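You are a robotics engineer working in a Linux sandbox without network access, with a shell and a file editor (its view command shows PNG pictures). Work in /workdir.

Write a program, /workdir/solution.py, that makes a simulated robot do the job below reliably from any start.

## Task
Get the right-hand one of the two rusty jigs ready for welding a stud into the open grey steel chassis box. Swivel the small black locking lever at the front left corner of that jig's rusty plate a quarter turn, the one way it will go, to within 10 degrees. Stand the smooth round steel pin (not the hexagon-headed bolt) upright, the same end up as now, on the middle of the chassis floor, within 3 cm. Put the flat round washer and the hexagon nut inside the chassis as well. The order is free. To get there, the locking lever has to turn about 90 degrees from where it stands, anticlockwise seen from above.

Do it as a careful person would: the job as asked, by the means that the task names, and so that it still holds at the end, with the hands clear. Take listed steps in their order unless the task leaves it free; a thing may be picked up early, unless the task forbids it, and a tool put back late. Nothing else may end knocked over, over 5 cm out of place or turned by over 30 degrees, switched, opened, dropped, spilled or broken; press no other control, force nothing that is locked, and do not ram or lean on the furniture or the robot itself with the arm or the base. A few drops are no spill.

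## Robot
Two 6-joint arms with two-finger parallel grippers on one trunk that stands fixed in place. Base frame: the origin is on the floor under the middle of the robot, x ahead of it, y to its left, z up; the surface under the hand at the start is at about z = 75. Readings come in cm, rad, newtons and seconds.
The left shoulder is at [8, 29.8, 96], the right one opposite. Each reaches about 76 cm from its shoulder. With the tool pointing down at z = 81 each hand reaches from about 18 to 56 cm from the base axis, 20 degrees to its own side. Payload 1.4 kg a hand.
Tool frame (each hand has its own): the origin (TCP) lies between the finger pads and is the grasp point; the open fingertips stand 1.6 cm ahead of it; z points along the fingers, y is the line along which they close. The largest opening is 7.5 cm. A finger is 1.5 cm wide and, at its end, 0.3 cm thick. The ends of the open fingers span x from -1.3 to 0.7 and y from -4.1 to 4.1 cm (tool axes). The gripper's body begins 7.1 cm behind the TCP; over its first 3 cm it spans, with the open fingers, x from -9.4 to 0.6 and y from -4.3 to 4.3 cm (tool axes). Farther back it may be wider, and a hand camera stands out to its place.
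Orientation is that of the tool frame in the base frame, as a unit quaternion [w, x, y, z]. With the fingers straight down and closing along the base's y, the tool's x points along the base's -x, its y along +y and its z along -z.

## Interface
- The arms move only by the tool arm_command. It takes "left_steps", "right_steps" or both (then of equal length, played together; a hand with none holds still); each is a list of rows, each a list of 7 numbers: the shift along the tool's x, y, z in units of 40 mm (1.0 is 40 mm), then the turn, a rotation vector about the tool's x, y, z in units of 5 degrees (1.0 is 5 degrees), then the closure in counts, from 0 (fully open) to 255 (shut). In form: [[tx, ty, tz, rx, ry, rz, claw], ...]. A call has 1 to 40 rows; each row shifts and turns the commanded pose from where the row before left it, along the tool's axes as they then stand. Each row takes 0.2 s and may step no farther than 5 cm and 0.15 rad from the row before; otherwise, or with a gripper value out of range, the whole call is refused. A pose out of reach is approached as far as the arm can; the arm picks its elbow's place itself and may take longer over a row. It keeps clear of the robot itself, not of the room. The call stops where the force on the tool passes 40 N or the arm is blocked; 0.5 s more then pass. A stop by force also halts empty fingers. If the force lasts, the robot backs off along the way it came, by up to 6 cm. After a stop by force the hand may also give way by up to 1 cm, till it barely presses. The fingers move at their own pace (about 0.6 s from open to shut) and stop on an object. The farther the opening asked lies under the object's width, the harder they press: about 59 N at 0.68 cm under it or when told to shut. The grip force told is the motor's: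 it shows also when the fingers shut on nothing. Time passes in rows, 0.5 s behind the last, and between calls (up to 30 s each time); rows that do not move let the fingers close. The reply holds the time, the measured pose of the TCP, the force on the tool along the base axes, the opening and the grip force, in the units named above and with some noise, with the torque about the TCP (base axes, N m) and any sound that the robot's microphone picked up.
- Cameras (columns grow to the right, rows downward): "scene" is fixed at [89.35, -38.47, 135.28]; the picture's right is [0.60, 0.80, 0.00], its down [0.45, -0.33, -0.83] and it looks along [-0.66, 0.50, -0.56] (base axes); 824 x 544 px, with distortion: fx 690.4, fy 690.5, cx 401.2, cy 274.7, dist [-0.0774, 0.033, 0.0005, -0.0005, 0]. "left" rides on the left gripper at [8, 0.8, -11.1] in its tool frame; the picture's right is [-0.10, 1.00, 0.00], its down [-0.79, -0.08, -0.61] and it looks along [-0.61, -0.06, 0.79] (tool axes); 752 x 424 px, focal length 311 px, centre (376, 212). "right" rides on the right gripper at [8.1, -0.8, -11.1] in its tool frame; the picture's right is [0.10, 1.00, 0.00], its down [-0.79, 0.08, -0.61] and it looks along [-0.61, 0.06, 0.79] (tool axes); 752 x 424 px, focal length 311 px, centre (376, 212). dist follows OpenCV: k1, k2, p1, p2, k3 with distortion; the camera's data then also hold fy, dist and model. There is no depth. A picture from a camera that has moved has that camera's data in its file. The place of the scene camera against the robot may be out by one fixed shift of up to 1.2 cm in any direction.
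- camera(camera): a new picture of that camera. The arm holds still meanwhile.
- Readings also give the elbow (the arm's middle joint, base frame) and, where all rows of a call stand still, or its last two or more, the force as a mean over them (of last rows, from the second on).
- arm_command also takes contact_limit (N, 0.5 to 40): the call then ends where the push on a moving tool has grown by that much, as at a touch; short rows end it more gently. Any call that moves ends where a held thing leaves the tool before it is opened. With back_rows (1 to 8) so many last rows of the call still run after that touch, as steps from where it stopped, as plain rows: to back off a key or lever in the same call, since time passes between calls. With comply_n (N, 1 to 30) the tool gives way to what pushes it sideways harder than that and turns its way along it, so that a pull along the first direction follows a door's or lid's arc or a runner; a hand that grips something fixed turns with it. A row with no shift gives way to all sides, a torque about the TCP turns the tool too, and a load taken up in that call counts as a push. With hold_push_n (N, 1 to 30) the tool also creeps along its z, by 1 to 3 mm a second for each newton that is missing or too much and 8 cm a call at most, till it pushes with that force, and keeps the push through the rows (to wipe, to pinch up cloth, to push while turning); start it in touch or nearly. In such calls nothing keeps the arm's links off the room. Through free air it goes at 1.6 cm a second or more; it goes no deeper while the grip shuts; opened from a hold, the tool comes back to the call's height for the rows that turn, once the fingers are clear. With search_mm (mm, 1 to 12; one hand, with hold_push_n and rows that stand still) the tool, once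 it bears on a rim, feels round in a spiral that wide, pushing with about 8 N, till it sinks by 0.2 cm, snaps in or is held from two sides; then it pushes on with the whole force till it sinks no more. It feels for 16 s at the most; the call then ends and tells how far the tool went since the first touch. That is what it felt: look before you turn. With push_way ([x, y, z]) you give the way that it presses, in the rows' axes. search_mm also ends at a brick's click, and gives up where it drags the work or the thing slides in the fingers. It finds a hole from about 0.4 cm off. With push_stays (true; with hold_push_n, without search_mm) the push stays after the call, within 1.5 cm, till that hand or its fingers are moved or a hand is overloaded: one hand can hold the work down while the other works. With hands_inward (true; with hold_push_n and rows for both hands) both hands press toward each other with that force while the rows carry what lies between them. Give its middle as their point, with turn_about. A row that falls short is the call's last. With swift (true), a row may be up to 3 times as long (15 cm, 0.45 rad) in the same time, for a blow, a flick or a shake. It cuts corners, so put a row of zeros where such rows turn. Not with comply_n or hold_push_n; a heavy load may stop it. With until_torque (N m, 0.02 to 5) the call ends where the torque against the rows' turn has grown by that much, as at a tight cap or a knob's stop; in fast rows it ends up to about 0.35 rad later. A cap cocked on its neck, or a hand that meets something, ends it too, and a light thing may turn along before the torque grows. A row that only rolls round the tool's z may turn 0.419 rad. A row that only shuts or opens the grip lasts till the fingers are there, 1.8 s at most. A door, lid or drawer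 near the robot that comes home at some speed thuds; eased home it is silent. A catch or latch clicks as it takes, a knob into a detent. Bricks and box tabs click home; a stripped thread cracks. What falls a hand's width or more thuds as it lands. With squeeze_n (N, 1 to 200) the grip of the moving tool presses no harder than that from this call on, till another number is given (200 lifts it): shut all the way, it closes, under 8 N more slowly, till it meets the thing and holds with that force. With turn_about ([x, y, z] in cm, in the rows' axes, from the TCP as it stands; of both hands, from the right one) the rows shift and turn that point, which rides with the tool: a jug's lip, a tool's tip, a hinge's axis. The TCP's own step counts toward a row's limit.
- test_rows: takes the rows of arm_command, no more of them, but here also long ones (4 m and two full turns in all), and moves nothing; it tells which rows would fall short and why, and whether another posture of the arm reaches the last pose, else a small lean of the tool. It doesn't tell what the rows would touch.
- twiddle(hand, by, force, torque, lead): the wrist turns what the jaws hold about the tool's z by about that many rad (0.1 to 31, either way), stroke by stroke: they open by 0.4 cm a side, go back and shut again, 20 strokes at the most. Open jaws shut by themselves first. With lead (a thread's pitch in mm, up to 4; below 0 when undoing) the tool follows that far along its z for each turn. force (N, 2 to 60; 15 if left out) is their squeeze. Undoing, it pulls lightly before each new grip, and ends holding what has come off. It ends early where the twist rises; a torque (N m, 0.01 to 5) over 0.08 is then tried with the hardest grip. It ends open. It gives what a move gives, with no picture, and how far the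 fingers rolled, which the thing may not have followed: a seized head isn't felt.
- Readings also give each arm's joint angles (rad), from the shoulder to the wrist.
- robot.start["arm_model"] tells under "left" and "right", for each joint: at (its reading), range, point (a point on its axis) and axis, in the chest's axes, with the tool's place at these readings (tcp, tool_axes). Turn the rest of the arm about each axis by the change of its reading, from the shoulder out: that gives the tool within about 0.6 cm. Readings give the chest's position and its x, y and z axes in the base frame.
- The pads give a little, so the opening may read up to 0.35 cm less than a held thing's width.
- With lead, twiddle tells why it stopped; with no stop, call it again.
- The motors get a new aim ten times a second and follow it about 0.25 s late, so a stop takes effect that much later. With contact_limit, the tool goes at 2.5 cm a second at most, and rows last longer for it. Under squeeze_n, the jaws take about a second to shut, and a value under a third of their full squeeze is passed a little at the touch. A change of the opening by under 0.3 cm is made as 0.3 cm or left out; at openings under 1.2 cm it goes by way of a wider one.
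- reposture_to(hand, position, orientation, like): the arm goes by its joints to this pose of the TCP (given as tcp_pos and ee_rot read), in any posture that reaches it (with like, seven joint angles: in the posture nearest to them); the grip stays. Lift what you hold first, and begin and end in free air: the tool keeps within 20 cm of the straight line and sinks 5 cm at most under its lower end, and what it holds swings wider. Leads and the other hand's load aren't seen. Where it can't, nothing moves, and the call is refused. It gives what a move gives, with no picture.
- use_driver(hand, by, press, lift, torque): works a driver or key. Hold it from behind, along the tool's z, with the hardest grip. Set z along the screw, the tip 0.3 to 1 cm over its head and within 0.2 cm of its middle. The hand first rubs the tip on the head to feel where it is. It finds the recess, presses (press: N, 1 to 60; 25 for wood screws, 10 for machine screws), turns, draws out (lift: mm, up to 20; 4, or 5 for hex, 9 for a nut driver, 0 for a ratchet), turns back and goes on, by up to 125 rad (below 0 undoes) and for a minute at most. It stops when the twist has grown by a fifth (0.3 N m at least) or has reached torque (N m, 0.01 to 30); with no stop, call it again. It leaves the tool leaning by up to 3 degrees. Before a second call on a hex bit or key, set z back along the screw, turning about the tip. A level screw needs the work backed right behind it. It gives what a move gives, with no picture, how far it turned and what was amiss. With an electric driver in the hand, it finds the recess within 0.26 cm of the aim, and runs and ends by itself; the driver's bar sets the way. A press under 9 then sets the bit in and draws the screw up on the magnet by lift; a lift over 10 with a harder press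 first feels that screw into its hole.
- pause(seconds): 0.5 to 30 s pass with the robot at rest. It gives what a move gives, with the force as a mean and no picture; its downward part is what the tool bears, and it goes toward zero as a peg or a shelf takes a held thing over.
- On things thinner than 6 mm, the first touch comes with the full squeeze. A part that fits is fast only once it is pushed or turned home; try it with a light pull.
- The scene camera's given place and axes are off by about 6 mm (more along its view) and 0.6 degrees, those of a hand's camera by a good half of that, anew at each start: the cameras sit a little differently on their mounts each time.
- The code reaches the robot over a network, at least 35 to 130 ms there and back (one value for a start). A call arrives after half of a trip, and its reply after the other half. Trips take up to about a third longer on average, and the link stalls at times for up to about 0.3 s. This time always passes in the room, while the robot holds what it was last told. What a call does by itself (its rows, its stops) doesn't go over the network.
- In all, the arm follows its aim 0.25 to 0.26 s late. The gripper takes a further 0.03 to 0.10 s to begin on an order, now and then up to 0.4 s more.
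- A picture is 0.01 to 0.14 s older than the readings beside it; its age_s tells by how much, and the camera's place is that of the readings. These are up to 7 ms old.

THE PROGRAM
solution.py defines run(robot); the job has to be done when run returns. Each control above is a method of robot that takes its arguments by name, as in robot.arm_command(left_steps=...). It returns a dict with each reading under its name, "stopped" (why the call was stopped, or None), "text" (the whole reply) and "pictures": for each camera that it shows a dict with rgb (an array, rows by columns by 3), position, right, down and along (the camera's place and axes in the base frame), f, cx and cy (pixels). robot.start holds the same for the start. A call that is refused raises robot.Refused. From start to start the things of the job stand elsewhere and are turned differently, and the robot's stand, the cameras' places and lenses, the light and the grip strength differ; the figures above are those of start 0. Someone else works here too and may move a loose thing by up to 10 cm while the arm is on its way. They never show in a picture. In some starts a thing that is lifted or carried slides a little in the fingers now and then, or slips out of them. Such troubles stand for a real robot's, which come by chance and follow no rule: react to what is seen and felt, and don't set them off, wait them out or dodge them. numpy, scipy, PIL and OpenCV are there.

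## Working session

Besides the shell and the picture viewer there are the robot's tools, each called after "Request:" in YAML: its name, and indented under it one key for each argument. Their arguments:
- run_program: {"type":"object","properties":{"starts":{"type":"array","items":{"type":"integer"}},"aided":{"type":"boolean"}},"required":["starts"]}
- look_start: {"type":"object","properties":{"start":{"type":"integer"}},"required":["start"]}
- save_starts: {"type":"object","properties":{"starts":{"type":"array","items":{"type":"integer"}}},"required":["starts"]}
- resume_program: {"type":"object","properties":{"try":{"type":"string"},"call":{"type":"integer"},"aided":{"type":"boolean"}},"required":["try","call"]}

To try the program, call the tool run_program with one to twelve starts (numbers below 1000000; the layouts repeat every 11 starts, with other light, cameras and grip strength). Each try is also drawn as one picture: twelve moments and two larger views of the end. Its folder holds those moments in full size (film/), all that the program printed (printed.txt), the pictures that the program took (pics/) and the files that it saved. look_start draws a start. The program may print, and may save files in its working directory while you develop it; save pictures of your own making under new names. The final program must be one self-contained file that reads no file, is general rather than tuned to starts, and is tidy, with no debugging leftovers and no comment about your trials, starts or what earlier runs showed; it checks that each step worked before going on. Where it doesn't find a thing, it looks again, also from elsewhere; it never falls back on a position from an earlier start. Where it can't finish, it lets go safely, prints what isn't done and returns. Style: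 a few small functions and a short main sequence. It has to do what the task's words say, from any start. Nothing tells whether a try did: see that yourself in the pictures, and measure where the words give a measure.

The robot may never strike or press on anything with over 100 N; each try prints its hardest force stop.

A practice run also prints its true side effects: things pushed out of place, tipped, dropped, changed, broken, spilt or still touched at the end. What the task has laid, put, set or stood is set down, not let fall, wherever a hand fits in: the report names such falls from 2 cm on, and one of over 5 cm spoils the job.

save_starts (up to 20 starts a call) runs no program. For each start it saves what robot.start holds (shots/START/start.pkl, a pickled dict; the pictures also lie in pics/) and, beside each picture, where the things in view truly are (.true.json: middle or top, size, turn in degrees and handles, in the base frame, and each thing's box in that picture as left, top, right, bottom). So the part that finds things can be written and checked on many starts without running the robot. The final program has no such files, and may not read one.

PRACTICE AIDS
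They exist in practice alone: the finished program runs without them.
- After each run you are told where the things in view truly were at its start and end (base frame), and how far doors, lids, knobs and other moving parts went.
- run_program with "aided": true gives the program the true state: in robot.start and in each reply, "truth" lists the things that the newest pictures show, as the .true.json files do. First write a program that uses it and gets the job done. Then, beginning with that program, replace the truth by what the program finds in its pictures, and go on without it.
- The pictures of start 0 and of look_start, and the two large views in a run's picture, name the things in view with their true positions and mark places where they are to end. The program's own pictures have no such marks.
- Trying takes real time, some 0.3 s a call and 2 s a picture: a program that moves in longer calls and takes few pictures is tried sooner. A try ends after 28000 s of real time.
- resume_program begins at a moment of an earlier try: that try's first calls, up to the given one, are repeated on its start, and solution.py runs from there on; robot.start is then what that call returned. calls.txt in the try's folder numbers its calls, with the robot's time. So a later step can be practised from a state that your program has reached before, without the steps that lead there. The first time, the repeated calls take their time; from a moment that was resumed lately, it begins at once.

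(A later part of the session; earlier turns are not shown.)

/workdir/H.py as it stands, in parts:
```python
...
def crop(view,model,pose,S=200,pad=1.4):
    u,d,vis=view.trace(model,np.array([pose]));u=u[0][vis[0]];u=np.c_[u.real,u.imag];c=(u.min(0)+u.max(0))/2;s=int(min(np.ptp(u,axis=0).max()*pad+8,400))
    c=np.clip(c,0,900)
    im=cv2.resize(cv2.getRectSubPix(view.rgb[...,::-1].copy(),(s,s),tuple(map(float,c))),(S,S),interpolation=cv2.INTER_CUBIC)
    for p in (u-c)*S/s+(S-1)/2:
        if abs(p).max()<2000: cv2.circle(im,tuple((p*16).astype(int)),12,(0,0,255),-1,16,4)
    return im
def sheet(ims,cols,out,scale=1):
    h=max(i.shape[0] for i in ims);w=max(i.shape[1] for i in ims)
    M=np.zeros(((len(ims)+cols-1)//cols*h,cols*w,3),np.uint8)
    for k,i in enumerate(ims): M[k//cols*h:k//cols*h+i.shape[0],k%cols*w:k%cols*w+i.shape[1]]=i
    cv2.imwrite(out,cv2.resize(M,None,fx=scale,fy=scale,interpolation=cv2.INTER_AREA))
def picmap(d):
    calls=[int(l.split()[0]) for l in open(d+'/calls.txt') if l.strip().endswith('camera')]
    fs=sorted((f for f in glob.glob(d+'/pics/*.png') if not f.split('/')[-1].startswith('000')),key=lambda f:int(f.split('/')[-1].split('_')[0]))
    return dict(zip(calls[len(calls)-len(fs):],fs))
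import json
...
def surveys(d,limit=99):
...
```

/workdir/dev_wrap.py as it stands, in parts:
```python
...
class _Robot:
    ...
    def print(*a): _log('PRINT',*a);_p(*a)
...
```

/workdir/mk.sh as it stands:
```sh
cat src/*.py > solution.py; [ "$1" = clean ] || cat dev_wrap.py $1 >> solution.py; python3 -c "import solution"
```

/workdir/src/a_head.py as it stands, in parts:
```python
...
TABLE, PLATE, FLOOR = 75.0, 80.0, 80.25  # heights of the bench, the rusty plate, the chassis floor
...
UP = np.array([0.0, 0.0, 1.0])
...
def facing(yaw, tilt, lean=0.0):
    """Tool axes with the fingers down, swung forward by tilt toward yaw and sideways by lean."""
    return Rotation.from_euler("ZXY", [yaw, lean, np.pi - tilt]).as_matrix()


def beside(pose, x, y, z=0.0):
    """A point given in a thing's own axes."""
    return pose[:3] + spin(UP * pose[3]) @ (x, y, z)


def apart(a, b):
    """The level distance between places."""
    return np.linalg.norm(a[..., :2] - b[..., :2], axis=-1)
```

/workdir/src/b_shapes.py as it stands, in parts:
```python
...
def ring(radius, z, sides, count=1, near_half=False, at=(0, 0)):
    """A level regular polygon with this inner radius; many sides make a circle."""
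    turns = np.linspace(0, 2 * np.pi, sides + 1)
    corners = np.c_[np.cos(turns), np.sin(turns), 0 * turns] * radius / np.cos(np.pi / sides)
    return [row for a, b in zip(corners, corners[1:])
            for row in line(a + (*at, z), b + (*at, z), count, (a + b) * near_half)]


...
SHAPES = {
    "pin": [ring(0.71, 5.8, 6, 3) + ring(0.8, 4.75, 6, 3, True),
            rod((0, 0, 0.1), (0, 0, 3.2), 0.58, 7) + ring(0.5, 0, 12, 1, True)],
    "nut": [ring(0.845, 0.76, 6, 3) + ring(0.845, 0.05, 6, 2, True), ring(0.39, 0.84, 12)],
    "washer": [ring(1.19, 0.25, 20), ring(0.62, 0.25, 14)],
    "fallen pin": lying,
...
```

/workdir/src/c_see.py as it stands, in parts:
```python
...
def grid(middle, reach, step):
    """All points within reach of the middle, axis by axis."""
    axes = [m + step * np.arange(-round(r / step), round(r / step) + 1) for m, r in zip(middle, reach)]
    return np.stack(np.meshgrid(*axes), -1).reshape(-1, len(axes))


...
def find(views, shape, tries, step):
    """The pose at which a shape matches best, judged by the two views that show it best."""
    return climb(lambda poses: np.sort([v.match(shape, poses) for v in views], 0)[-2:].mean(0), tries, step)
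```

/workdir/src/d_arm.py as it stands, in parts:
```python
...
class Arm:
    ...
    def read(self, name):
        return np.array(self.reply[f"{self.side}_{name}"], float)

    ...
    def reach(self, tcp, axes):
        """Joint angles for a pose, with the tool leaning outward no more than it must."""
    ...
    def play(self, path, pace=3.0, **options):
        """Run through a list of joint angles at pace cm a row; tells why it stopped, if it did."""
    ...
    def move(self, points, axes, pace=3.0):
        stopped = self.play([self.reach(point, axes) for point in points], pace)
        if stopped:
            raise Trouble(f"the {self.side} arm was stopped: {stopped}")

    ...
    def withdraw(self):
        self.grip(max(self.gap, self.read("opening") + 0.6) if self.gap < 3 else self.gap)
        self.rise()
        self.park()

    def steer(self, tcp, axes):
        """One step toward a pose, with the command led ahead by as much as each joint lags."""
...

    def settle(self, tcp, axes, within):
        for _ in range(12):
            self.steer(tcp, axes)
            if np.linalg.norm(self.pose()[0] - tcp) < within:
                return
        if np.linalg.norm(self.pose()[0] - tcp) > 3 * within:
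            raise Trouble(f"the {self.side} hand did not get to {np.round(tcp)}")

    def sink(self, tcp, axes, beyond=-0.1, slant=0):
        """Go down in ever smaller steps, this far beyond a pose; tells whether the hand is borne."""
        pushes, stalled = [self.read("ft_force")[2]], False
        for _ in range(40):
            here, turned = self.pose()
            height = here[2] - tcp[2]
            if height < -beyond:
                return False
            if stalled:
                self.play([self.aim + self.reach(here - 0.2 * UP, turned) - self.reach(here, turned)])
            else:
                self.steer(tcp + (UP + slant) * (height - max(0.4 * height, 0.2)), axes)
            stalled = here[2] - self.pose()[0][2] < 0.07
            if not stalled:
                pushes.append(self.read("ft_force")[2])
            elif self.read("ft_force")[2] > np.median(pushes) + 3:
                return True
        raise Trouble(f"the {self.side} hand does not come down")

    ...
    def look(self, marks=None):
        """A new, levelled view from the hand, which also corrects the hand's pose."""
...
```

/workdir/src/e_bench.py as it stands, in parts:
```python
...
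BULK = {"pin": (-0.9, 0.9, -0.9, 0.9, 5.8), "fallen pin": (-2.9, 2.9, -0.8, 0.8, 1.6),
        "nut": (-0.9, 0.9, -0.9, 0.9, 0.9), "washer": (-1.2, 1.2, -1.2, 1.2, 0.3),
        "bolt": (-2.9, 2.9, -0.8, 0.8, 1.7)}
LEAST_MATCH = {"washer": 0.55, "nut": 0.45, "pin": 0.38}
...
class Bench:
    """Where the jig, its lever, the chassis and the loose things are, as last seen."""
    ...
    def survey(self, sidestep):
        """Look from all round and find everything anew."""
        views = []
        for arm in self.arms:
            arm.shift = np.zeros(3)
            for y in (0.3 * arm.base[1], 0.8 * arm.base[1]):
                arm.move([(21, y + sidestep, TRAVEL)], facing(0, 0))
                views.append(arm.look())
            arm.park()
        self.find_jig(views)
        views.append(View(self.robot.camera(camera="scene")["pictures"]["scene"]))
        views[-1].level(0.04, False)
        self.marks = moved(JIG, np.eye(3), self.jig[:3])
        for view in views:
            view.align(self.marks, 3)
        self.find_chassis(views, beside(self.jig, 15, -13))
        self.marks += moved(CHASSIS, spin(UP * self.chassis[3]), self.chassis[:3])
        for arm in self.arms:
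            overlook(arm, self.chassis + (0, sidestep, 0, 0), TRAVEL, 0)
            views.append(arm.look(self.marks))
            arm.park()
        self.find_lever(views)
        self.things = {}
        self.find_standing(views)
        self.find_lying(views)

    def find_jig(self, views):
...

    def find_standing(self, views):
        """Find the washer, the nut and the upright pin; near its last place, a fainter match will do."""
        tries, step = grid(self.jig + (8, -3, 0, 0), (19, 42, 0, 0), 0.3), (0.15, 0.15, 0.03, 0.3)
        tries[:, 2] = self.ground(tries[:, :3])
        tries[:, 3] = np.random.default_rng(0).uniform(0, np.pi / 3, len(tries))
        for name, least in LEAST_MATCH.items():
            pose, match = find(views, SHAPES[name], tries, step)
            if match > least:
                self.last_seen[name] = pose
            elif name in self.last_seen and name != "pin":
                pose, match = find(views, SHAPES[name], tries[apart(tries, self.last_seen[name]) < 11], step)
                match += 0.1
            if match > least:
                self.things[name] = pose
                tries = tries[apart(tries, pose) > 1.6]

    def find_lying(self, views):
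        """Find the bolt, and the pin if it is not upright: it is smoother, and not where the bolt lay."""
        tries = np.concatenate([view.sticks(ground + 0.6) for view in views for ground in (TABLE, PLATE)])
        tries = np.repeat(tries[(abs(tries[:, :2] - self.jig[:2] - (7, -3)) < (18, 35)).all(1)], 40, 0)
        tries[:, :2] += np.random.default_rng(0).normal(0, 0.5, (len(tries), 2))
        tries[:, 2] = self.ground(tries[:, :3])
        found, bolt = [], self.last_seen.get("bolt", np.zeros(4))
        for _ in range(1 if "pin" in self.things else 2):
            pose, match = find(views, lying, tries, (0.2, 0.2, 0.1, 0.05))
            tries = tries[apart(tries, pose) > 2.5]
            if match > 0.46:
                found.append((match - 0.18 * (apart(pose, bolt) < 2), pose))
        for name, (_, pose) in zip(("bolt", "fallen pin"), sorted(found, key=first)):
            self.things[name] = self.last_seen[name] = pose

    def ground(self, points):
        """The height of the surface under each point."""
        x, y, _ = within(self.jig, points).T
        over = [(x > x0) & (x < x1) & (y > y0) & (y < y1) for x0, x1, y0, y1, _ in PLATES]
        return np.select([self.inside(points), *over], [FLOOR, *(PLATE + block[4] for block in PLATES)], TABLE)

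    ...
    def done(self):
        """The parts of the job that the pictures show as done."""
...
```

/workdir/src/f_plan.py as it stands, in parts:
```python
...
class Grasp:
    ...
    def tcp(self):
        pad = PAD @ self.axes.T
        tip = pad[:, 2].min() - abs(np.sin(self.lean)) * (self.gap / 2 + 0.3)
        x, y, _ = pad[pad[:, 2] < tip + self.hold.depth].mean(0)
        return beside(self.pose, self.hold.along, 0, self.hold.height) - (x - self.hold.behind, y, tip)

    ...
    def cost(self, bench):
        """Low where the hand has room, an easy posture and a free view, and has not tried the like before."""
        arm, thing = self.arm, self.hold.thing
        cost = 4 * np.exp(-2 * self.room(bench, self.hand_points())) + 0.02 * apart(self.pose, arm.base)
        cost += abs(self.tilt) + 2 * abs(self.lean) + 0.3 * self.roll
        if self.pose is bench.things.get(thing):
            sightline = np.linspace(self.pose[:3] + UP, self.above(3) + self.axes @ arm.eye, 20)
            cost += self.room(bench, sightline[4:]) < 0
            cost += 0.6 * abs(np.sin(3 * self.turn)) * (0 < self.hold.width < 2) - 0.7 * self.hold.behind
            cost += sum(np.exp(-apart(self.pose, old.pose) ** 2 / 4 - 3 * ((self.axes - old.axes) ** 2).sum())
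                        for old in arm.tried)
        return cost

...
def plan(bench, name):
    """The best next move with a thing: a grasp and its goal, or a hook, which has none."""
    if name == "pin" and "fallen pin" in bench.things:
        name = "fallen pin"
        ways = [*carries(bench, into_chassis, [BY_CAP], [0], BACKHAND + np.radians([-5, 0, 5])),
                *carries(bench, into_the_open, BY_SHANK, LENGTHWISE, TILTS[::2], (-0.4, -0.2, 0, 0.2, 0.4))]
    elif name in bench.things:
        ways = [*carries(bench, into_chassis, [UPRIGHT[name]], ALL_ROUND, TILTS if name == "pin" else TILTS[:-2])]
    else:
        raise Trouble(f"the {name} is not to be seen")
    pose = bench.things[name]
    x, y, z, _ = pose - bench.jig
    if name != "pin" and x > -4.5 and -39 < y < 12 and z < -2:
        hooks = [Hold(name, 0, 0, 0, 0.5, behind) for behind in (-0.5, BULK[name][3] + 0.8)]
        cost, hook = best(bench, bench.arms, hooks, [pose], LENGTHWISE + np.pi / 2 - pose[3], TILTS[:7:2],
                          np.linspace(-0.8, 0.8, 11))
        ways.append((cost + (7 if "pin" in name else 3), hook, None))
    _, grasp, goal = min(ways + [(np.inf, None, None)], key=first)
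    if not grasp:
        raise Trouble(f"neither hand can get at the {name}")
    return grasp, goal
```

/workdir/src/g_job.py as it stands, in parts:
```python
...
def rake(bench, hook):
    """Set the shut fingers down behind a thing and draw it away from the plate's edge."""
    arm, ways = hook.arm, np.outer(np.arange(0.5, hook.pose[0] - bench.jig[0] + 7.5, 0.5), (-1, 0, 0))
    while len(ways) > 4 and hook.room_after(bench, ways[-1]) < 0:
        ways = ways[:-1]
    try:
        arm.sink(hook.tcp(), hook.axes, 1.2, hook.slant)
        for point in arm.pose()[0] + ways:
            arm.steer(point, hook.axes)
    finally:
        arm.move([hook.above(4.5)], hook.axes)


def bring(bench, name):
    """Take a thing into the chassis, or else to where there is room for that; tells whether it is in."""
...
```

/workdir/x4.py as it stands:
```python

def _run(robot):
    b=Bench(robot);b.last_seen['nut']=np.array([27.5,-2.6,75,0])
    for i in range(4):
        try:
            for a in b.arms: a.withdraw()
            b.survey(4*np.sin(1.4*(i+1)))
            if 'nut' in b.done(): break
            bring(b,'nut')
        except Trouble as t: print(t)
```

```bash
cd /workdir && grep -E "find nut" runs/020_start112/log.txt | cut -c1-200; grep -A50 PLAN runs/020_start112/log.txt | cut -c1-150|head -52
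```

```text
 25 find nut [46.94 36.83 75.82  0.69] 0.32 [0.14 0.04 0.31 0.33 0.05 0.01 0.02]
 25 find nut [33.87 -9.85 75.    1.65] 0.4 [0.13 0.25 0.34 0.38 0.04 0.42 0.01]
 30 find nut [ 33.78 -10.04  75.28   1.55] 0.55 
 32 find nut [ 33.81 -10.    75.23   1.63] 0.56 
 76 find nut [45.81 42.69 75.84  0.76] 0.34 [0.04 0.02 0.34 0.01 0.01 0.01 0.34]
 76 find nut [30.11 -5.9  74.93  0.54] 0.32 [0.02 0.07 0.27 0.12 0.37 0.01 0.01]
 99 find nut [46.74 37.06 75.87  0.06] 0.34 [0.13 0.01 0.33 0.35 0.04 0.01 0.02]
 99 find nut [30.18 -5.81 74.9  -0.34] 0.32 [0.01 0.02 0.28 0.1  0.37 0.01 0.01]
122 find nut [46.81 37.02 75.84  0.04] 0.35 [0.2  0.06 0.34 0.35 0.09 0.01 0.02]
122 find nut [30.19 -5.81 74.91 -0.48] 0.31 [0.01 0.03 0.23 0.03 0.39 0.01 0.01]
 25 PLAN right nut a0.0 b-0.5 at [ -0.91 -22.35  -5.     1.65] yaw90 turn-4 tilt-10 lean-0.5 room0.6 cost 3.6 -> None
 27 align [-0.08 -0.03 -0.29] 0.39
 27 look right tcp [30.09 -9.88 93.86] shift [-0.25 -0.08 -0.44] twist [-0.13  0.18  2.17]
 28 grip 0.0 -> 0.0 35.8 [30.07 -9.96 93.67]
 29   steer [30.36 -9.76 85.63] off [-0.07  0.07  0.13] [-0.1 -0.  -0.1] F [0.1 0.3 0.3]
 30 align [ 0.11 -0.11  0.01] 0.31
 30 look right tcp [30.4  -9.81 85.77] shift [-0.14 -0.2  -0.43] twist [-0.13  0.21  2.09]
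 30 find nut [ 33.78 -10.04  75.28   1.55] 0.55 
 31   steer [31.05 -9.94 79.91] off [-0.08  0.01 -0.14] [ 0.  -0.2 -0. ] F [-1.2 -0.1  1.3]
 32 align [-0.01  0.11 -0.  ] 0.19
 32 look right tcp [30.96 -9.83 79.77] shift [-0.15 -0.09 -0.43] twist [-0.08  0.02  1.87]
 32 find nut [ 33.81 -10.    75.23   1.63] 0.56 
 33   steer [31.73 -9.91 78.61] off [-0.26 -0.21 -0.08] [-0.4  0.4  0.1] F [-2.6 -2.3  1.6]
 34   steer [32.12 -9.91 77.86] off [ 0.13  0.   -0.  ] [ 0.4 -0.3 -0.1] F [-2.2 -2.   1.2]
 35   steer [32.33 -9.91 77.46] off [ 0.04  0.   -0.05] [-0.2  0.1  0.1] F [-1.9 -2.   0.8]
 36   steer [32.47 -9.91 77.19] off [ 0.01  0.   -0.04] [-0.   0.1  0.1] F [-0.9 -2.   2.4]
 37   steer [32.59 -9.91 76.95] off [-0.07  0.02  0.19] [ 0.   0.1 -0. ] F [-2.3 -1.8  2.8]
 38   press [32.56 -9.9  77.1 ] [-3.3 -3.1  3.6]
 39   press [32.63 -9.88 77.12] [-3.  -2.   5.9]
 39 sink True
 40   steer [32.13 -9.88 77.12] off [-0.19 -0.23 -0.21] [-0.5  0.2 -0.2] F [ 1.2  1.9 -1.6]
 41   steer [31.63 -9.88 77.12] off [-0.2  -0.01 -0.28] [-0.3  0.3 -0.3] F [ 1.2  2.9 -1.6]
 42   steer [31.13 -9.88 77.12] off [-0.24 -0.01 -0.16] [ 0.3  0.3 -0.1] F [ 2.5  1.6 -2.1]
 43   steer [30.63 -9.88 77.12] off [-0.24 -0.14  0.01] [ 0.   0.2 -0. ] F [ 1.5  2.1 -1.8]
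 44   steer [30.13 -9.88 77.12] off [-0.14 -0.03  0.02] [ 0.   0.1 -0.4] F [ 0.5 -0.5  0.7]
 45   steer [29.63 -9.88 77.12] off [-0.17 -0.22 -0.25] [-0.   0.1 -0.2] F [ 1.   0.8 -1.8]
 46   steer [29.13 -9.88 77.12] off [-0.13 -0.04 -0.24] [-0.2  0.1 -0.2] F [ 0.8  2.5 -2.5]
 47   steer [28.63 -9.88 77.12] off [-0.14 -0.11 -0.04] [-0.   0.1 -0.2] F [ 1.5  2.9 -1.8]
 48   steer [28.13 -9.88 77.12] off [-0.14 -0.12  0.02] [ 0.1  0.1 -0.2] F [ 1.2  1.6 -2.3]
 49   steer [27.63 -9.88 77.12] off [-0.11 -0.11  0.06] [-0.4 -0.2 -0. ] F [ 1.5  1.7 -0.1]
 50   steer [27.13 -9.88 77.12] off [-0.14  0.   -0.08] [-0.3  0.  -0.2] F [0.3 2.  0.1]
 51   steer [26.63 -9.88 77.12] off [-0.25  0.05 -0.19] [ 0.   0.1 -0.4] F [ 1.7  1.4 -1.6]
 52   steer [26.13 -9.88 77.12] off [-0.17 -0.02 -0.07] [ 0.   0.1 -0.4] F [ 0.5  1.6 -2.2]
 54 grip 7.5 -> 7.5 0.0 [ 19.9   30.07 100.05]
 57 grip 0.6 -> 0.61 0.1 [ 30.   -10.18  80.83]
 61 TRUTH nut {'centre': [34.1, -10.1, 75.4], 'size': [1.9, 1.6, 0.8], 'yaw': 153.0, 'tilt': 0, 'foot_top_z': [75.0, 75.8]}
 61 look left tcp [ 20.81  10.76 100.07] shift [0. 0. 0.] twist [ 2.69 -1.78  3.17]
 63 look left tcp [ 20.91  25.   100.02] shift [0. 0. 0.] twist [ 2.27 -2.85  3.49]
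 66 look right tcp [20.7  -8.05 99.94] shift [0. 0. 0.] twist [-0.07  0.27  2.14]
 68 look right tcp [ 21.07 -22.46 100.  ] shift [0. 0. 0.] twist [-0.37 -0.04  1.96]
 69 find JIG [35.17 13.02 80.14  0.  ] 0.6 
 69 find JIG [34.78 12.53 80.29  0.  ] 0.51 
 69 find JIG [34.76 12.46 80.26  0.  ] 0.67 
 69 find JIG [34.79 12.15 80.19  0.  ] 0.54 
 70 align [-0.39 -0.52 -0.14] 0.6
 70 align [ 0.01 -0.04 -0.29] 0.51
 70 align [ 0.03  0.03 -0.26] 0.67
 70 align [ 0.    0.35 -0.2 ] 0.54
 70 align [ 0.22  0.14 -0.59] 0.48
 70 find CHASSIS [49.44 -1.28 80.   -0.  ] 0.65 [0.22 0.33 0.36 0.45 0.85]
 72 align [-0.17 -0.18  0.23] 0.4
```

```bash
cd /workdir && python3 - <<'E'
from H import *
d='runs/020_start112';ims=[]
for n,b,views in surveys(d,3):
    p=b.jig+(-.9 if n<30 else -.7,-22.45,-5,.58)
    q,m=find(views,SHAPES['nut'],grid(p,(.4,.4,0,.5),.1),(.1,.1,.03,.2));print(n,q-p,m,[round(find([v],SHAPES['nut'],grid(p,(.4,.4,0,.5),.1),(.1,.1,.03,.2))[1],2) for v in views[:4]])
    for v in views[:4]: ims.append(crop(v,ring(1.4,0,4),p,170,1.5))
M=picmap(d)
for k in (27,30,32): ims.append(cv2.resize(cv2.imread(M[k])[60:260,200:400],(170,170)))
sheet(ims,8,'v/a.png')
E
```

```text
Traceback (most recent call last):
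  File "<stdin>", line 3, in <module>
  File "/workdir/H.py", line 44, in surveys
    v=View(loadpic(M[c]));v.axes=ax;v.level(0.0,'scene' not in M[c]);v.place,v.axes=pl,ax;views.append(v)
                   ~^^^
KeyError: 10
```

View /workdir/v/a.png

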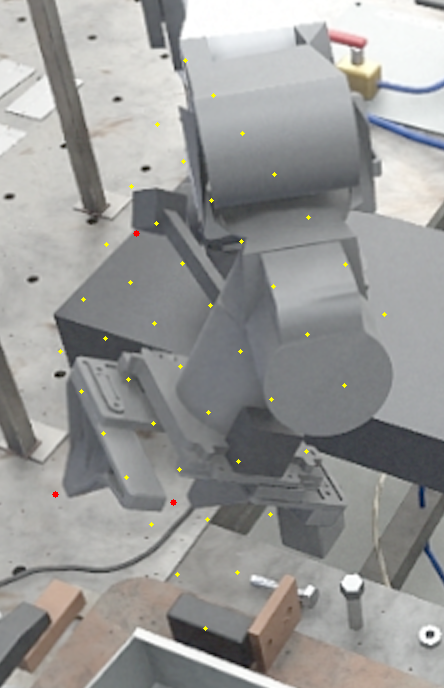

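```bash
cd /workdir && head -2 runs/020_start112/calls.txt; tail -1 runs/020_start112/calls.txt; python3 - <<'E'
s=open('H.py').read()
s=s.replace("    return dict(zip(calls[len(calls)-len(fs):],fs))","""    off=int(open(d+'/calls.txt').readlines()[-1].split()[0])-int(open(d+'/log.txt').readlines()[-1].split()[0])
    n=min(len(calls),len(fs))
    return dict(zip([c-off for c in calls[-n:]],fs[-n:]))""")
open('H.py','w').write(s)
from H import *
d='runs/020_start112';ims=[]
for n,b,views in surveys(d,3):
    p=b.jig+(-.9 if n<30 else -.7,-22.45,-5,.58)
    q,m=find(views,SHAPES['nut'],grid(p,(.4,.4,0,.5),.1),(.1,.1,.03,.2));print(n,q-p,m,[round(find([v],SHAPES['nut'],grid(p,(.4,.4,0,.5),.1),(.1,.1,.03,.2))[1],2) for v in views[:4]])
    for v in views[:4]: ims.append(crop(v,ring(1.4,0,4),p,170,1.5))
M=picmap(d)
for k in (27,30,32): ims.append(cv2.resize(cv2.imread(M[k])[60:260,200:400],(170,170)))
sheet(ims,8,'v/a.png')
E
```

```text
1 1.5 s arm_command
2 3.0 s arm_command
250 601.6 s arm_command
25 [-0.01  0.1   0.    0.02] 0.39812201037290085 [0.33, 0.28, 0.37, 0.39]
76 [-0.05  0.14  0.07 -0.01] 0.3427560802450921 [0.33, 0.31, 0.35, 0.36]
99 [-0.55  0.36 -0.08 -0.15] 0.3067151388574757 [0.35, 0.27, 0.31, 0.24]
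```

View /workdir/v/a.png

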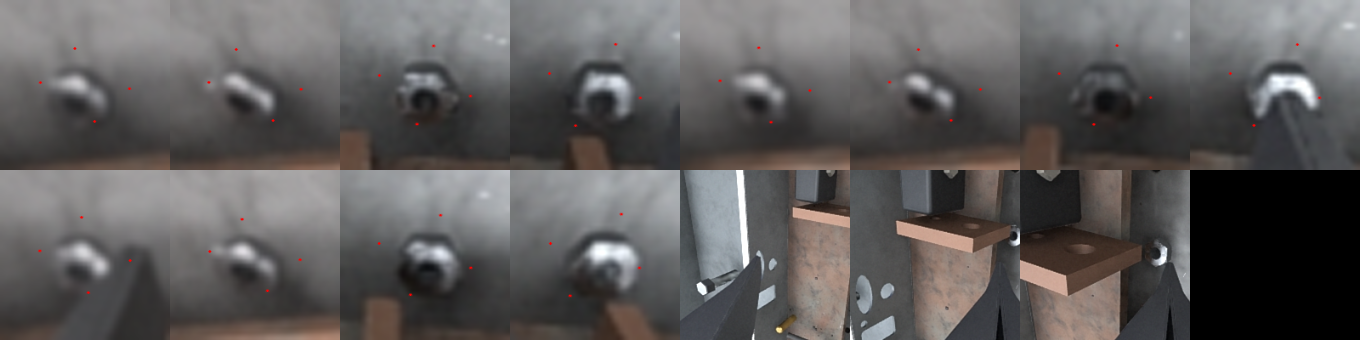

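```bash
cd /workdir && python3 - <<'E'
s=open('src/e_bench.py').read()
s=s.replace('''        self.things = {}
        self.find_standing(views)
        self.find_lying(views)
''','''        if not self.find_standing(views, 0):
            views += self.look_closer(sidestep)
            self.find_standing(views, 0.08)
        self.find_lying(views)

    def look_closer(self, sidestep):
        """Views from low down, all along the plate's front edge."""
        for arm, places in zip(self.arms, ((22, 12, 2), (-30, -20, -10))):
            for y in places:
                arm.move([beside(self.jig, -4, y + sidestep, z) for z in (14, 9)], facing(0, 0))
                yield arm.look(self.marks)
            arm.withdraw()
''')
a=s.index('    def find_standing');b=s.index('    def find_lying')
s=s[:a]+'''    def find_standing(self, views, leeway):
        """Tells whether washer, nut and upright pin are found; near its last place, a thing gets leeway."""
        tries, step = grid(self.jig + (8, -3, 0, 0), (19, 42, 0, 0), 0.3), (0.15, 0.15, 0.03, 0.3)
        tries[:, 2] = self.ground(tries[:, :3])
        tries = np.r_[tries, grid(self.jig + (0, -15, TABLE - PLATE, 0), (1.2, 18, 0, 0), 0.3)]
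        tries[:, 3] = np.random.default_rng(0).uniform(0, np.pi / 3, len(tries))
        self.things = {}
        for name, least in LEAST_MATCH.items():
            pose, match = find(views, SHAPES[name], tries, step)
            if match > least:
                self.last_seen[name] = pose
            elif name in self.last_seen and name != "pin":
                pose, match = find(views, SHAPES[name], tries[apart(tries, self.last_seen[name]) < 11], step)
                match += leeway
            if match > least:
                self.things[name] = pose
                tries = tries[apart(tries, pose) > 1.6]
        return len(self.things) == len(LEAST_MATCH)

'''+s[b:]
open('src/e_bench.py','w').write(s)
s=open('src/f_plan.py').read()
s=s.replace("for behind in (-0.5, BULK[name][3] + 0.8)]","for behind in (0.4, 1, 1.7)]").replace("- 0.7 * self.hold.behind","- self.hold.behind").replace('(7 if "pin" in name else 3)','(7.5 if "pin" in name else 3.5)')
open('src/f_plan.py','w').write(s)
s=open('src/g_job.py').read()
s=s.replace('''        for point in arm.pose()[0] + ways:
            arm.steer(point, hook.axes)
''','''        arm.nudge(ways)
''')
open('src/g_job.py','w').write(s)
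s=open('src/d_arm.py').read()
s=s.replace('''    def settle(''','''    def nudge(self, ways):
        """Shift the command, so that the hand goes on pressing on what it touches."""
        here, axes = self.pose()
        self.play([self.aim + self.reach(here + way, axes) - self.reach(here, axes) for way in ways], 0.5)

    def settle(''').replace('''                self.play([self.aim + self.reach(here - 0.2 * UP, turned) - self.reach(here, turned)])''','''                self.nudge([-0.2 * UP])''').replace("here, turned = self.pose()","here = self.pose()[0]")
open('src/d_arm.py','w').write(s)
E
sh mk.sh x4.py
```

```text
(no output)
```

Request:
resume_program:
  try: "018_start112"
  call: 128
  aided: true

```text
start 112: the program ran to its end; ended at 747 s after 176 calls; force stops 0; side effects: none; picture: runs/021_start112/film.png
truly, at the start (base frame, cm): locking lever middle [34.8, 13.1, 82.6], turned to 0.0 degrees (shut 0.0, open 90.0); stop pin middle [28.5, -8.9, 77.9], turned -62.0 degrees; steel chassis middle [49.5, -1.5, 84.6], turned -90.0 degrees; washer middle [39.1, 31.0, 75.1], turned 103.0 degrees; nut middle [27.4, -2.9, 75.4], turned 147.0 degrees; right swing clamp arm middle [47.6, -22.4, 90.5], turned to 0.0 degrees (shut 0.0, open 90.0); right swing clamp rod middle [51.6, -22.4, 87.3], slid to 0.0 (shut 0.0, open 1.2); air tube offcut middle [44.2, -38.8, 75.3], turned -90.0 degrees; start box lead middle [26.5, -31.0, 74.4]; steel strip middle [55.4, -36.7, 75.1], turned -72.0 degrees; bolt middle [28.0, -15.7, 75.9], turned -90.0 degrees; red start button middle [51.1, -49.2, 82.8], slid to -0.0 (shut 0.0, open 0.4); start button box middle [50.4, -48.5, 78.9], turned -48.0 degrees; foot switch middle [33.6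, 54.6, 79.3], turned -90.0 degrees; rear jig near clamp arm middle [52.9, 54.4, 92.7], turned to 0.0 degrees (shut 0.0, open 90.0); rear jig near clamp rod middle [52.9, 52.1, 88.3], slid to 0.0 (shut 0.0, open 2.5)
truly, at the end (base frame, cm): locking lever middle [34.8, 13.1, 82.6], turned to 0.0 degrees (shut 0.0, open 90.0); stop pin middle [49.8, -1.2, 83.1], turned -147.0 degrees; steel chassis middle [49.5, -1.5, 84.6], turned -90.0 degrees; washer middle [39.1, 31.0, 75.1], turned 103.0 degrees; nut middle [47.1, -8.8, 80.6], turned -1.0 degrees; start box lead middle [26.5, -31.0, 74.4]; bolt middle [28.0, -15.7, 75.9], turned -90.0 degrees; right swing clamp arm middle [47.6, -22.4, 90.5], turned to 0.0 degrees (shut 0.0, open 90.0); left swing clamp rod middle [46.2, 20.0, 87.5], slid to 0.0 (shut 0.0, open 3.0); left swing clamp arm middle [48.5, 20.0, 91.7], turned to 0.0 degrees (shut 0.0, open 90.0); foot switch middle [33.6, 54.6, 79.3], turned -90.0 degrees; right swing clamp rod middle [51.6, -22.4, 87.3], slid to 0.0 (shut 0.0, open 1.2); pedal lead middle [25.6, 38.9, 66.1]; air tube offcut middle [44.2, -38.8, 75.3], turned -90.0 degrees; red start button middle [51.1, -49.2, 82.8], slid to -0.0 (shut 0.0, open 0.4); earth lead middle [25.9, 4.1, 67.6]
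truly, parts that move: locking lever turns from 0 (shut) to 90 (open) degrees: 0 at the start, 0 to 0 on the way, 0 at the end; right swing clamp arm turns from 0 (shut) to 90 (open) degrees: 0 at the start, 0 to 0 on the way, 0 at the end; right swing clamp rod slides from 0 (shut) to 12 (open) mm: 0 at the start, 0 to 0 on the way, 0 at the end; red start button slides from 0 (shut) to 4 (open) mm: -0 at the start, -0 to -0 on the way, -0 at the end; rear jig near clamp arm turns from 0 (shut) to 90 (open) degrees: 0 at the start, 0 to 0 on the way, 0 at the end; rear jig near clamp rod slides from 0 (shut) to 25 (open) mm: 0 at the start, 0 to 0 on the way, 0 at the end; left swing clamp rod slides from 0 (shut) to 30 (open) mm: 0 at the start, 0 to 0 on the way, 0 at the end; left swing clamp arm turns from 0 (shut) to 90 (open) degrees: 0 at the start, 0 to 0 on the way, 0 at the end
```

```bash
cd /workdir && grep -E "find nut|PLAN|TRUTH nut|sink" runs/021_start112/log.txt | cut -c1-220
```

```text
  1 TRUTH nut {'centre': [33.9, -10.2, 75.4], 'size': [1.9, 1.6, 0.8], 'yaw': 153.0, 'tilt': 0, 'foot_top_z': [75.0, 75.8]}
 25 find nut [33.92 -9.85 75.07  0.6 ] 0.37 [0.24 0.28 0.32 0.2  0.04 0.41 0.01]
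 25 find nut [33.91 -9.85 75.08  0.61] 0.37 [0.24 0.28 0.33 0.2  0.04 0.4  0.01]
 43 find nut [33.91 -9.91 75.08  0.61] 0.56 [0.25 0.22 0.3  0.24 0.03 0.35 0.01 0.01 0.01 0.34 0.48 0.49 0.63]
 43 PLAN right nut a0.0 b0.4 at [ -0.92 -22.41  -4.92   0.61] yaw90 turn55 tilt-10 lean-0.8 room0.7 cost 3.4 -> None
 48 find nut [34.09 -9.9  74.9   0.62] 0.53 
 51 find nut [ 33.65 -10.09  75.32   0.56] 0.66 
 59 sink True
 69 TRUTH nut {'centre': [32.3, -10.5, 75.4], 'size': [1.9, 1.6, 0.8], 'yaw': 154.0, 'tilt': 0, 'foot_top_z': [75.0, 75.8]}
 84 find nut [ 32.22 -10.33  75.02   0.62] 0.71 [0.5  0.35 0.71 0.33 0.01 0.7  0.01]
 84 PLAN right nut a0.0 b0.4 at [ -2.54 -22.77  -4.98   0.62] yaw60 turn25 tilt20 lean-0.6 room1.0 cost 2.7 -> None
 89 find nut [ 32.16 -10.41  75.04   0.58] 0.84 
 91 find nut [31.76 -9.69 75.18  0.58] 0.77 
 97 sink True
107 TRUTH nut {'centre': [30.7, -10.7, 75.4], 'size': [1.9, 1.6, 0.8], 'yaw': 151.0, 'tilt': 0, 'foot_top_z': [75.0, 75.8]}
122 find nut [ 30.78 -10.28  74.98   0.59] 0.72 [0.53 0.5  0.69 0.74 0.44 0.01 0.01]
122 PLAN right nut a0.0 b0.0 at [ -4.1  -22.97  -5.02   0.59] yaw139 turn105 tilt-5 lean0.0 room0.5 cost 3.0 -> right nut a0.0 b0.0 at [ 12.16 -20.79   0.25   0.  ] yaw0 turn0 tilt9 lean0.0 room1.5
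127 find nut [ 30.54 -10.26  74.47   0.44] 0.5 
129 find nut [ 30.67 -10.26  74.94   0.52] 0.53 
135 sink True
136 find nut [ 30.66 -10.26  74.93   0.5 ] 0.52 
141 TRUTH nut {'centre': [38.9, -12.6, 94.0], 'size': [1.9, 1.6, 0.8], 'yaw': 27.0, 'tilt': 13, 'foot_top_z': [93.4, 94.6]}
150 sink True
161 TRUTH nut {'centre': [47.1, -8.8, 80.6], 'size': [1.9, 1.6, 0.8], 'yaw': -1.0, 'tilt': 0, 'foot_top_z': [80.2, 81.0]}
176 find nut [47.11 -8.37 80.26  0.03] 0.67 [0.02 0.03 0.01 0.02 0.55 0.59 0.75]
```

```bash
cd /workdir && grep -E "^ *(89|90|91|98|99) " runs/021_start112/log.txt | cut -c1-160; cat > x5.py <<'E'

def _run(robot):
    b=Bench(robot)
    for i in range(6):
        try:
            for a in b.arms: a.withdraw()
            b.survey(4*np.sin(1.4*(i+1)))
            if 'pin' in b.done(): break
            bring(b,'pin')
        except Trouble as t: print(t)
E
sh mk.sh x5.py
```

```text
 89 align [-0.01  0.03  0.03] 0.28
 89 look right tcp [28.74 -8.52 85.71] shift [-0.31 -0.14 -0.27] twist [-0.34  0.14  1.56]
 89 find nut [ 32.16 -10.41  75.04   0.58] 0.84 
 90   steer [29.72 -9.12 79.59] off [ 0.06 -0.15 -0.12] [-0.4 -0.3 -0. ] F [-0.7  0.4  1.8]
 91 align [-0.31  0.65  0.23] 0.21
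 91 look right tcp [29.46 -8.63 79.7 ] shift [-0.63  0.5  -0.04] twist [-1.03  0.56  1.62]
 91 find nut [31.76 -9.69 75.18  0.58] 0.77 
```

Request:
resume_program:
  try: "015_start109"
  call: 44
  aided: true

```text
start 109: the program ran to its end; ended at 766 s after 263 calls; force stops 0; side effects: stop pin tipped; stop pin was dropped, not set down; stop pin was let fall 7 cm into its place; picture: runs/022_start109/film.png
truly, at the start (base frame, cm): locking lever middle [29.8, 8.1, 82.6], turned to 0.0 degrees (shut 0.0, open 90.0); stop pin middle [24.4, 3.7, 77.9], turned 47.0 degrees; steel chassis middle [44.5, -6.5, 84.6], turned -90.0 degrees; washer middle [24.5, 29.1, 75.1], turned -157.0 degrees; nut middle [22.8, 14.9, 75.4], turned -169.0 degrees; right swing clamp arm middle [42.6, -27.4, 90.5], turned to 0.0 degrees (shut 0.0, open 90.0); right swing clamp rod middle [46.6, -27.4, 87.3], slid to 0.0 (shut 0.0, open 1.2); start box lead middle [21.5, -36.0, 74.4]; left swing clamp arm middle [43.5, 15.0, 91.7], turned to 0.0 degrees (shut 0.0, open 90.0); left swing clamp rod middle [41.2, 15.0, 87.5], slid to 0.0 (shut 0.0, open 3.0); air tube offcut middle [39.2, -43.8, 75.3], turned -90.0 degrees; steel strip middle [50.4, -41.7, 75.1], turned -72.0 degrees; bolt middle [23.0, -6.6, 75.9], turned -90.0 degrees; red start button middle [46.1, -54.2, 82.8], slid to -0.0 (shut 0.0, open 0.4); start button box middle [45.4, -53.5, 78.9], turned -48.0 degrees; earth lead middle [20.9, -0.9, 67.6]
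truly, at the end (base frame, cm): locking lever middle [29.8, 8.1, 82.6], turned to 0.0 degrees (shut 0.0, open 90.0); stop pin middle [26.0, 6.7, 75.7], turned 81.0 degrees; steel chassis middle [44.5, -6.5, 84.6], turned -90.0 degrees; washer middle [24.5, 29.1, 75.1], turned -157.0 degrees; nut middle [22.8, 14.9, 75.4], turned -169.0 degrees; bolt middle [23.0, -6.6, 75.9], turned -90.0 degrees; earth lead middle [20.9, -0.8, 67.6]; left swing clamp rod middle [41.2, 15.0, 87.5], slid to 0.0 (shut 0.0, open 3.0); left swing clamp arm middle [43.5, 15.0, 91.7], turned to 0.0 degrees (shut 0.0, open 90.0); right swing clamp arm middle [42.6, -27.4, 90.5], turned to 0.0 degrees (shut 0.0, open 90.0); start box lead middle [21.5, -36.0, 74.4]; right swing clamp rod middle [46.6, -27.4, 87.3], slid to 0.0 (shut 0.0, open 1.2); pedal lead middle [20.6, 33.9, 66.1]; air tube offcut middle [39.2, -43.8, 75.3], turned -90.0 degrees; red start button middle [46.1, -54.2, 82.8], slid to -0.0 (shut 0.0, open 0.4); steel strip middle [50.4, -41.7, 75.1], turned -72.0 degrees
truly, parts that move: locking lever turns from 0 (shut) to 90 (open) degrees: 0 at the start, 0 to 0 on the way, 0 at the end; right swing clamp arm turns from 0 (shut) to 90 (open) degrees: 0 at the start, 0 to 0 on the way, 0 at the end; right swing clamp rod slides from 0 (shut) to 12 (open) mm: 0 at the start, 0 to 0 on the way, 0 at the end; left swing clamp arm turns from 0 (shut) to 90 (open) degrees: 0 at the start, 0 to 0 on the way, 0 at the end; left swing clamp rod slides from 0 (shut) to 30 (open) mm: 0 at the start, 0 to 0 on the way, 0 at the end; red start button slides from 0 (shut) to 4 (open) mm: -0 at the start, -0 to -0 on the way, -0 at the end; rear jig near clamp rod slides from 0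 (shut) to 25 (open) mm: 0 at the start, 0 to 0 on the way, 0 at the end; rear jig near clamp arm turns from 0 (shut) to 90 (open) degrees: 0 at the start, 0 to 0 on the way, 0 at the end
the pin is no longer where it was
the pin is no longer where it was
the left arm was stopped: out of reach
the left arm was stopped: out of reach
```

```bash
cd /workdir && grep -E "find pin|find fallen|PLAN|TRUTH stop|sink|PRINT|TEXT" runs/022_start109/log.txt | cut -c1-250
```

```text
  1 TRUTH stop pin {'centre': [27.0, 5.0, 75.7], 'size': [1.9, 1.6, 5.8], 'yaw': 121.0, 'tilt': 87, 'foot_top_z': [74.4, 77.1]}
 25 find pin [ 31.81 -23.21  80.09   0.77] 0.29 [0.35 0.01 0.1  0.01 0.07 0.24 0.01]
 43 find pin [49.7  26.24 74.98  0.84] 0.33 [0.01 0.3  0.03 0.05 0.02 0.01 0.05 0.04 0.36 0.03 0.03 0.06 0.03]
 43 find fallen pin [27.44  5.6  74.84  0.64] 0.96 [ 0.24 -1.76  0.95  0.28 -1.76 -1.76  0.12 -1.76 -1.76 -1.76 -1.76  0.65  0.96]
 43 find fallen pin [23.18 -6.12 74.74  1.57] 0.75 [ 0.09 -1.76  0.42  0.5  -1.76 -1.76 -1.76 -1.76 -1.76 -0.76  0.72  0.41  0.78]
 43 PLAN right fallen pin a0.0 b0.4 at [-2.4  -1.89 -5.16  0.64] yaw90 turn54 tilt0 lean-0.5 room1.1 cost 2.0 -> None
 48 find fallen pin [27.43  5.61 74.35  0.62] 1.01 
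 52 find fallen pin [27.25  5.59 74.46  0.63] 0.98 
 54 sink True
 64 TRUTH stop pin {'centre': [27.0, 4.9, 75.7], 'size': [1.9, 1.6, 5.8], 'yaw': 121.0, 'tilt': 87, 'foot_top_z': [74.4, 77.1]}
 79 find pin [50.15 29.89 79.92 -0.09] 0.3 [0.05 0.35 0.02 0.25 0.03 0.01 0.02]
 97 find pin [ 39.96 -11.18  80.17   0.84] 0.38 [0.08 0.31 0.03 0.04 0.02 0.06 0.03 0.01 0.45 0.04 0.02 0.03 0.02]
 97 find fallen pin [27.51  5.33 74.79  0.63] 1.0 [ 0.48 -1.76  0.99 -1.76 -1.76 -1.76 -1.76 -1.76 -1.76 -0.31 -1.76 -1.76  1.  ]
 97 PLAN right pin a0.0 b0.0 at [ 10.13 -18.54   0.17   0.84] yaw-7 turn305 tilt0 lean0.0 room1.2 cost 1.5 -> right pin a0.0 b0.0 at [ 14.72 -13.9    0.25   0.  ] yaw30 turn30 tilt0 lean0.0 room1.8
102 find pin [ 40.63 -12.19  79.53   1.08] 0.21 
102 PRINT the pin is no longer where it was
125 find pin [49.   13.32 79.92 -0.08] 0.29 [0.25 0.33 0.01 0.01 0.02 0.01 0.05]
143 find pin [ 31.96 -23.68  79.97   0.79] 0.39 [0.39 0.05 0.08 0.03 0.03 0.13 0.01 0.01 0.01 0.02 0.01 0.03 0.38]
143 find fallen pin [27.4   5.13 74.99  0.64] 0.98 [ 0.69 -0.04  0.97 -0.1  -1.76 -1.76 -0.09 -1.76 -0.27  0.69 -1.76  0.67  0.98]
143 PLAN right pin a0.0 b0.0 at [  2.12 -30.83  -0.03   0.79] yaw-15 turn300 tilt25 lean0.0 room1.1 cost 1.6 -> right pin a0.0 b0.0 at [ 14.71 -13.89   0.25   0.  ] yaw30 turn30 tilt25 lean0.0 room3.4
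149 find pin [ 31.61 -24.46  79.97   1.07] 0.37 
149 PRINT the pin is no longer where it was
172 find pin [ 31.8  -23.3   80.09   0.61] 0.37 [0.39 0.02 0.36 0.05 0.08 0.18 0.01]
190 find pin [ 31.8  -23.3   80.09   0.61] 0.37 [0.39 0.02 0.36 0.06 0.08 0.18 0.01 0.01 0.01 0.01 0.05 0.07 0.24]
190 find fallen pin [27.43  5.2  74.85  0.64] 0.96 [ 0.57 -1.76  0.96 -1.76 -1.76 -1.76 -1.76 -1.76 -1.76  0.36 -1.76 -1.2   0.97]
190 find fallen pin [23.09 -6.51 74.99  1.58] 0.78 [ 0.6   0.56  0.53  0.65  0.26 -1.76 -1.76 -1.76  0.67  0.76  0.81  0.64  0.59]
190 PLAN left fallen pin a0.0 b0.4 at [-2.4  -1.99 -5.15  0.64] yaw-90 turn233 tilt20 lean0.5 room0.9 cost 2.4 -> None
195 find fallen pin [27.23  3.97 74.37  0.62] 0.91 
197 find fallen pin [27.71  3.38 73.94  0.62] 0.86 
204 sink True
205 TEXT left hand out of reach, approached as far as the arm can: row 8 (row 8: the arm would meet the robot's body; short by 0.3 cm and 0.0 rad)
206 TEXT left hand out of reach, approached as far as the arm can: row 1 (row 1: the arm would meet the robot's body; short by 1.0 cm and 0.017 rad)
206 PRINT the left arm was stopped: out of reach
209 TEXT left hand out of reach, approached as far as the arm can: row 19 (row 19: joint 4 at its end (1 is at the shoulder); short by 0.6 cm and 0.035 rad)
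209 PRINT the left arm was stopped: out of reach
217 TRUTH stop pin {'centre': [26.2, 7.0, 75.7], 'size': [1.9, 1.6, 5.8], 'yaw': 82.0, 'tilt': 87, 'foot_top_z': [74.4, 77.1]}
232 find pin [ 31.84 -23.27  80.05  -0.27] 0.3 [0.33 0.01 0.04 0.01 0.04 0.27 0.01]
250 find pin [ 46.35 -24.06  79.95   1.11] 0.31 [0.01 0.03 0.04 0.34 0.11 0.01 0.01 0.01 0.01 0.04 0.04 0.28 0.03]
250 find fallen pin [26.33  7.07 75.05 -0.06] 0.97 [ 0.85  0.9   0.16 -1.76 -1.76 -1.76  0.36  0.7   0.95  0.98 -1.76 -1.76  0.02]
250 find fallen pin [23.09 -6.05 75.33  1.58] 0.75 [ 0.73  0.59  0.5   0.37  0.23 -1.76 -1.76 -1.76 -1.76  0.69  0.5   0.44  0.76]
250 PLAN left fallen pin a0.0 b1.7 at [-3.58 -0.39 -4.95 -0.06] yaw-90 turn273 tilt10 lean0.5 room1.0 cost 0.8 -> None
255 find fallen pin [26.5   7.07 75.08 -0.08] 0.95 
257 find fallen pin [26.32  7.02 75.13 -0.13] 1.01 
261 sink True
```

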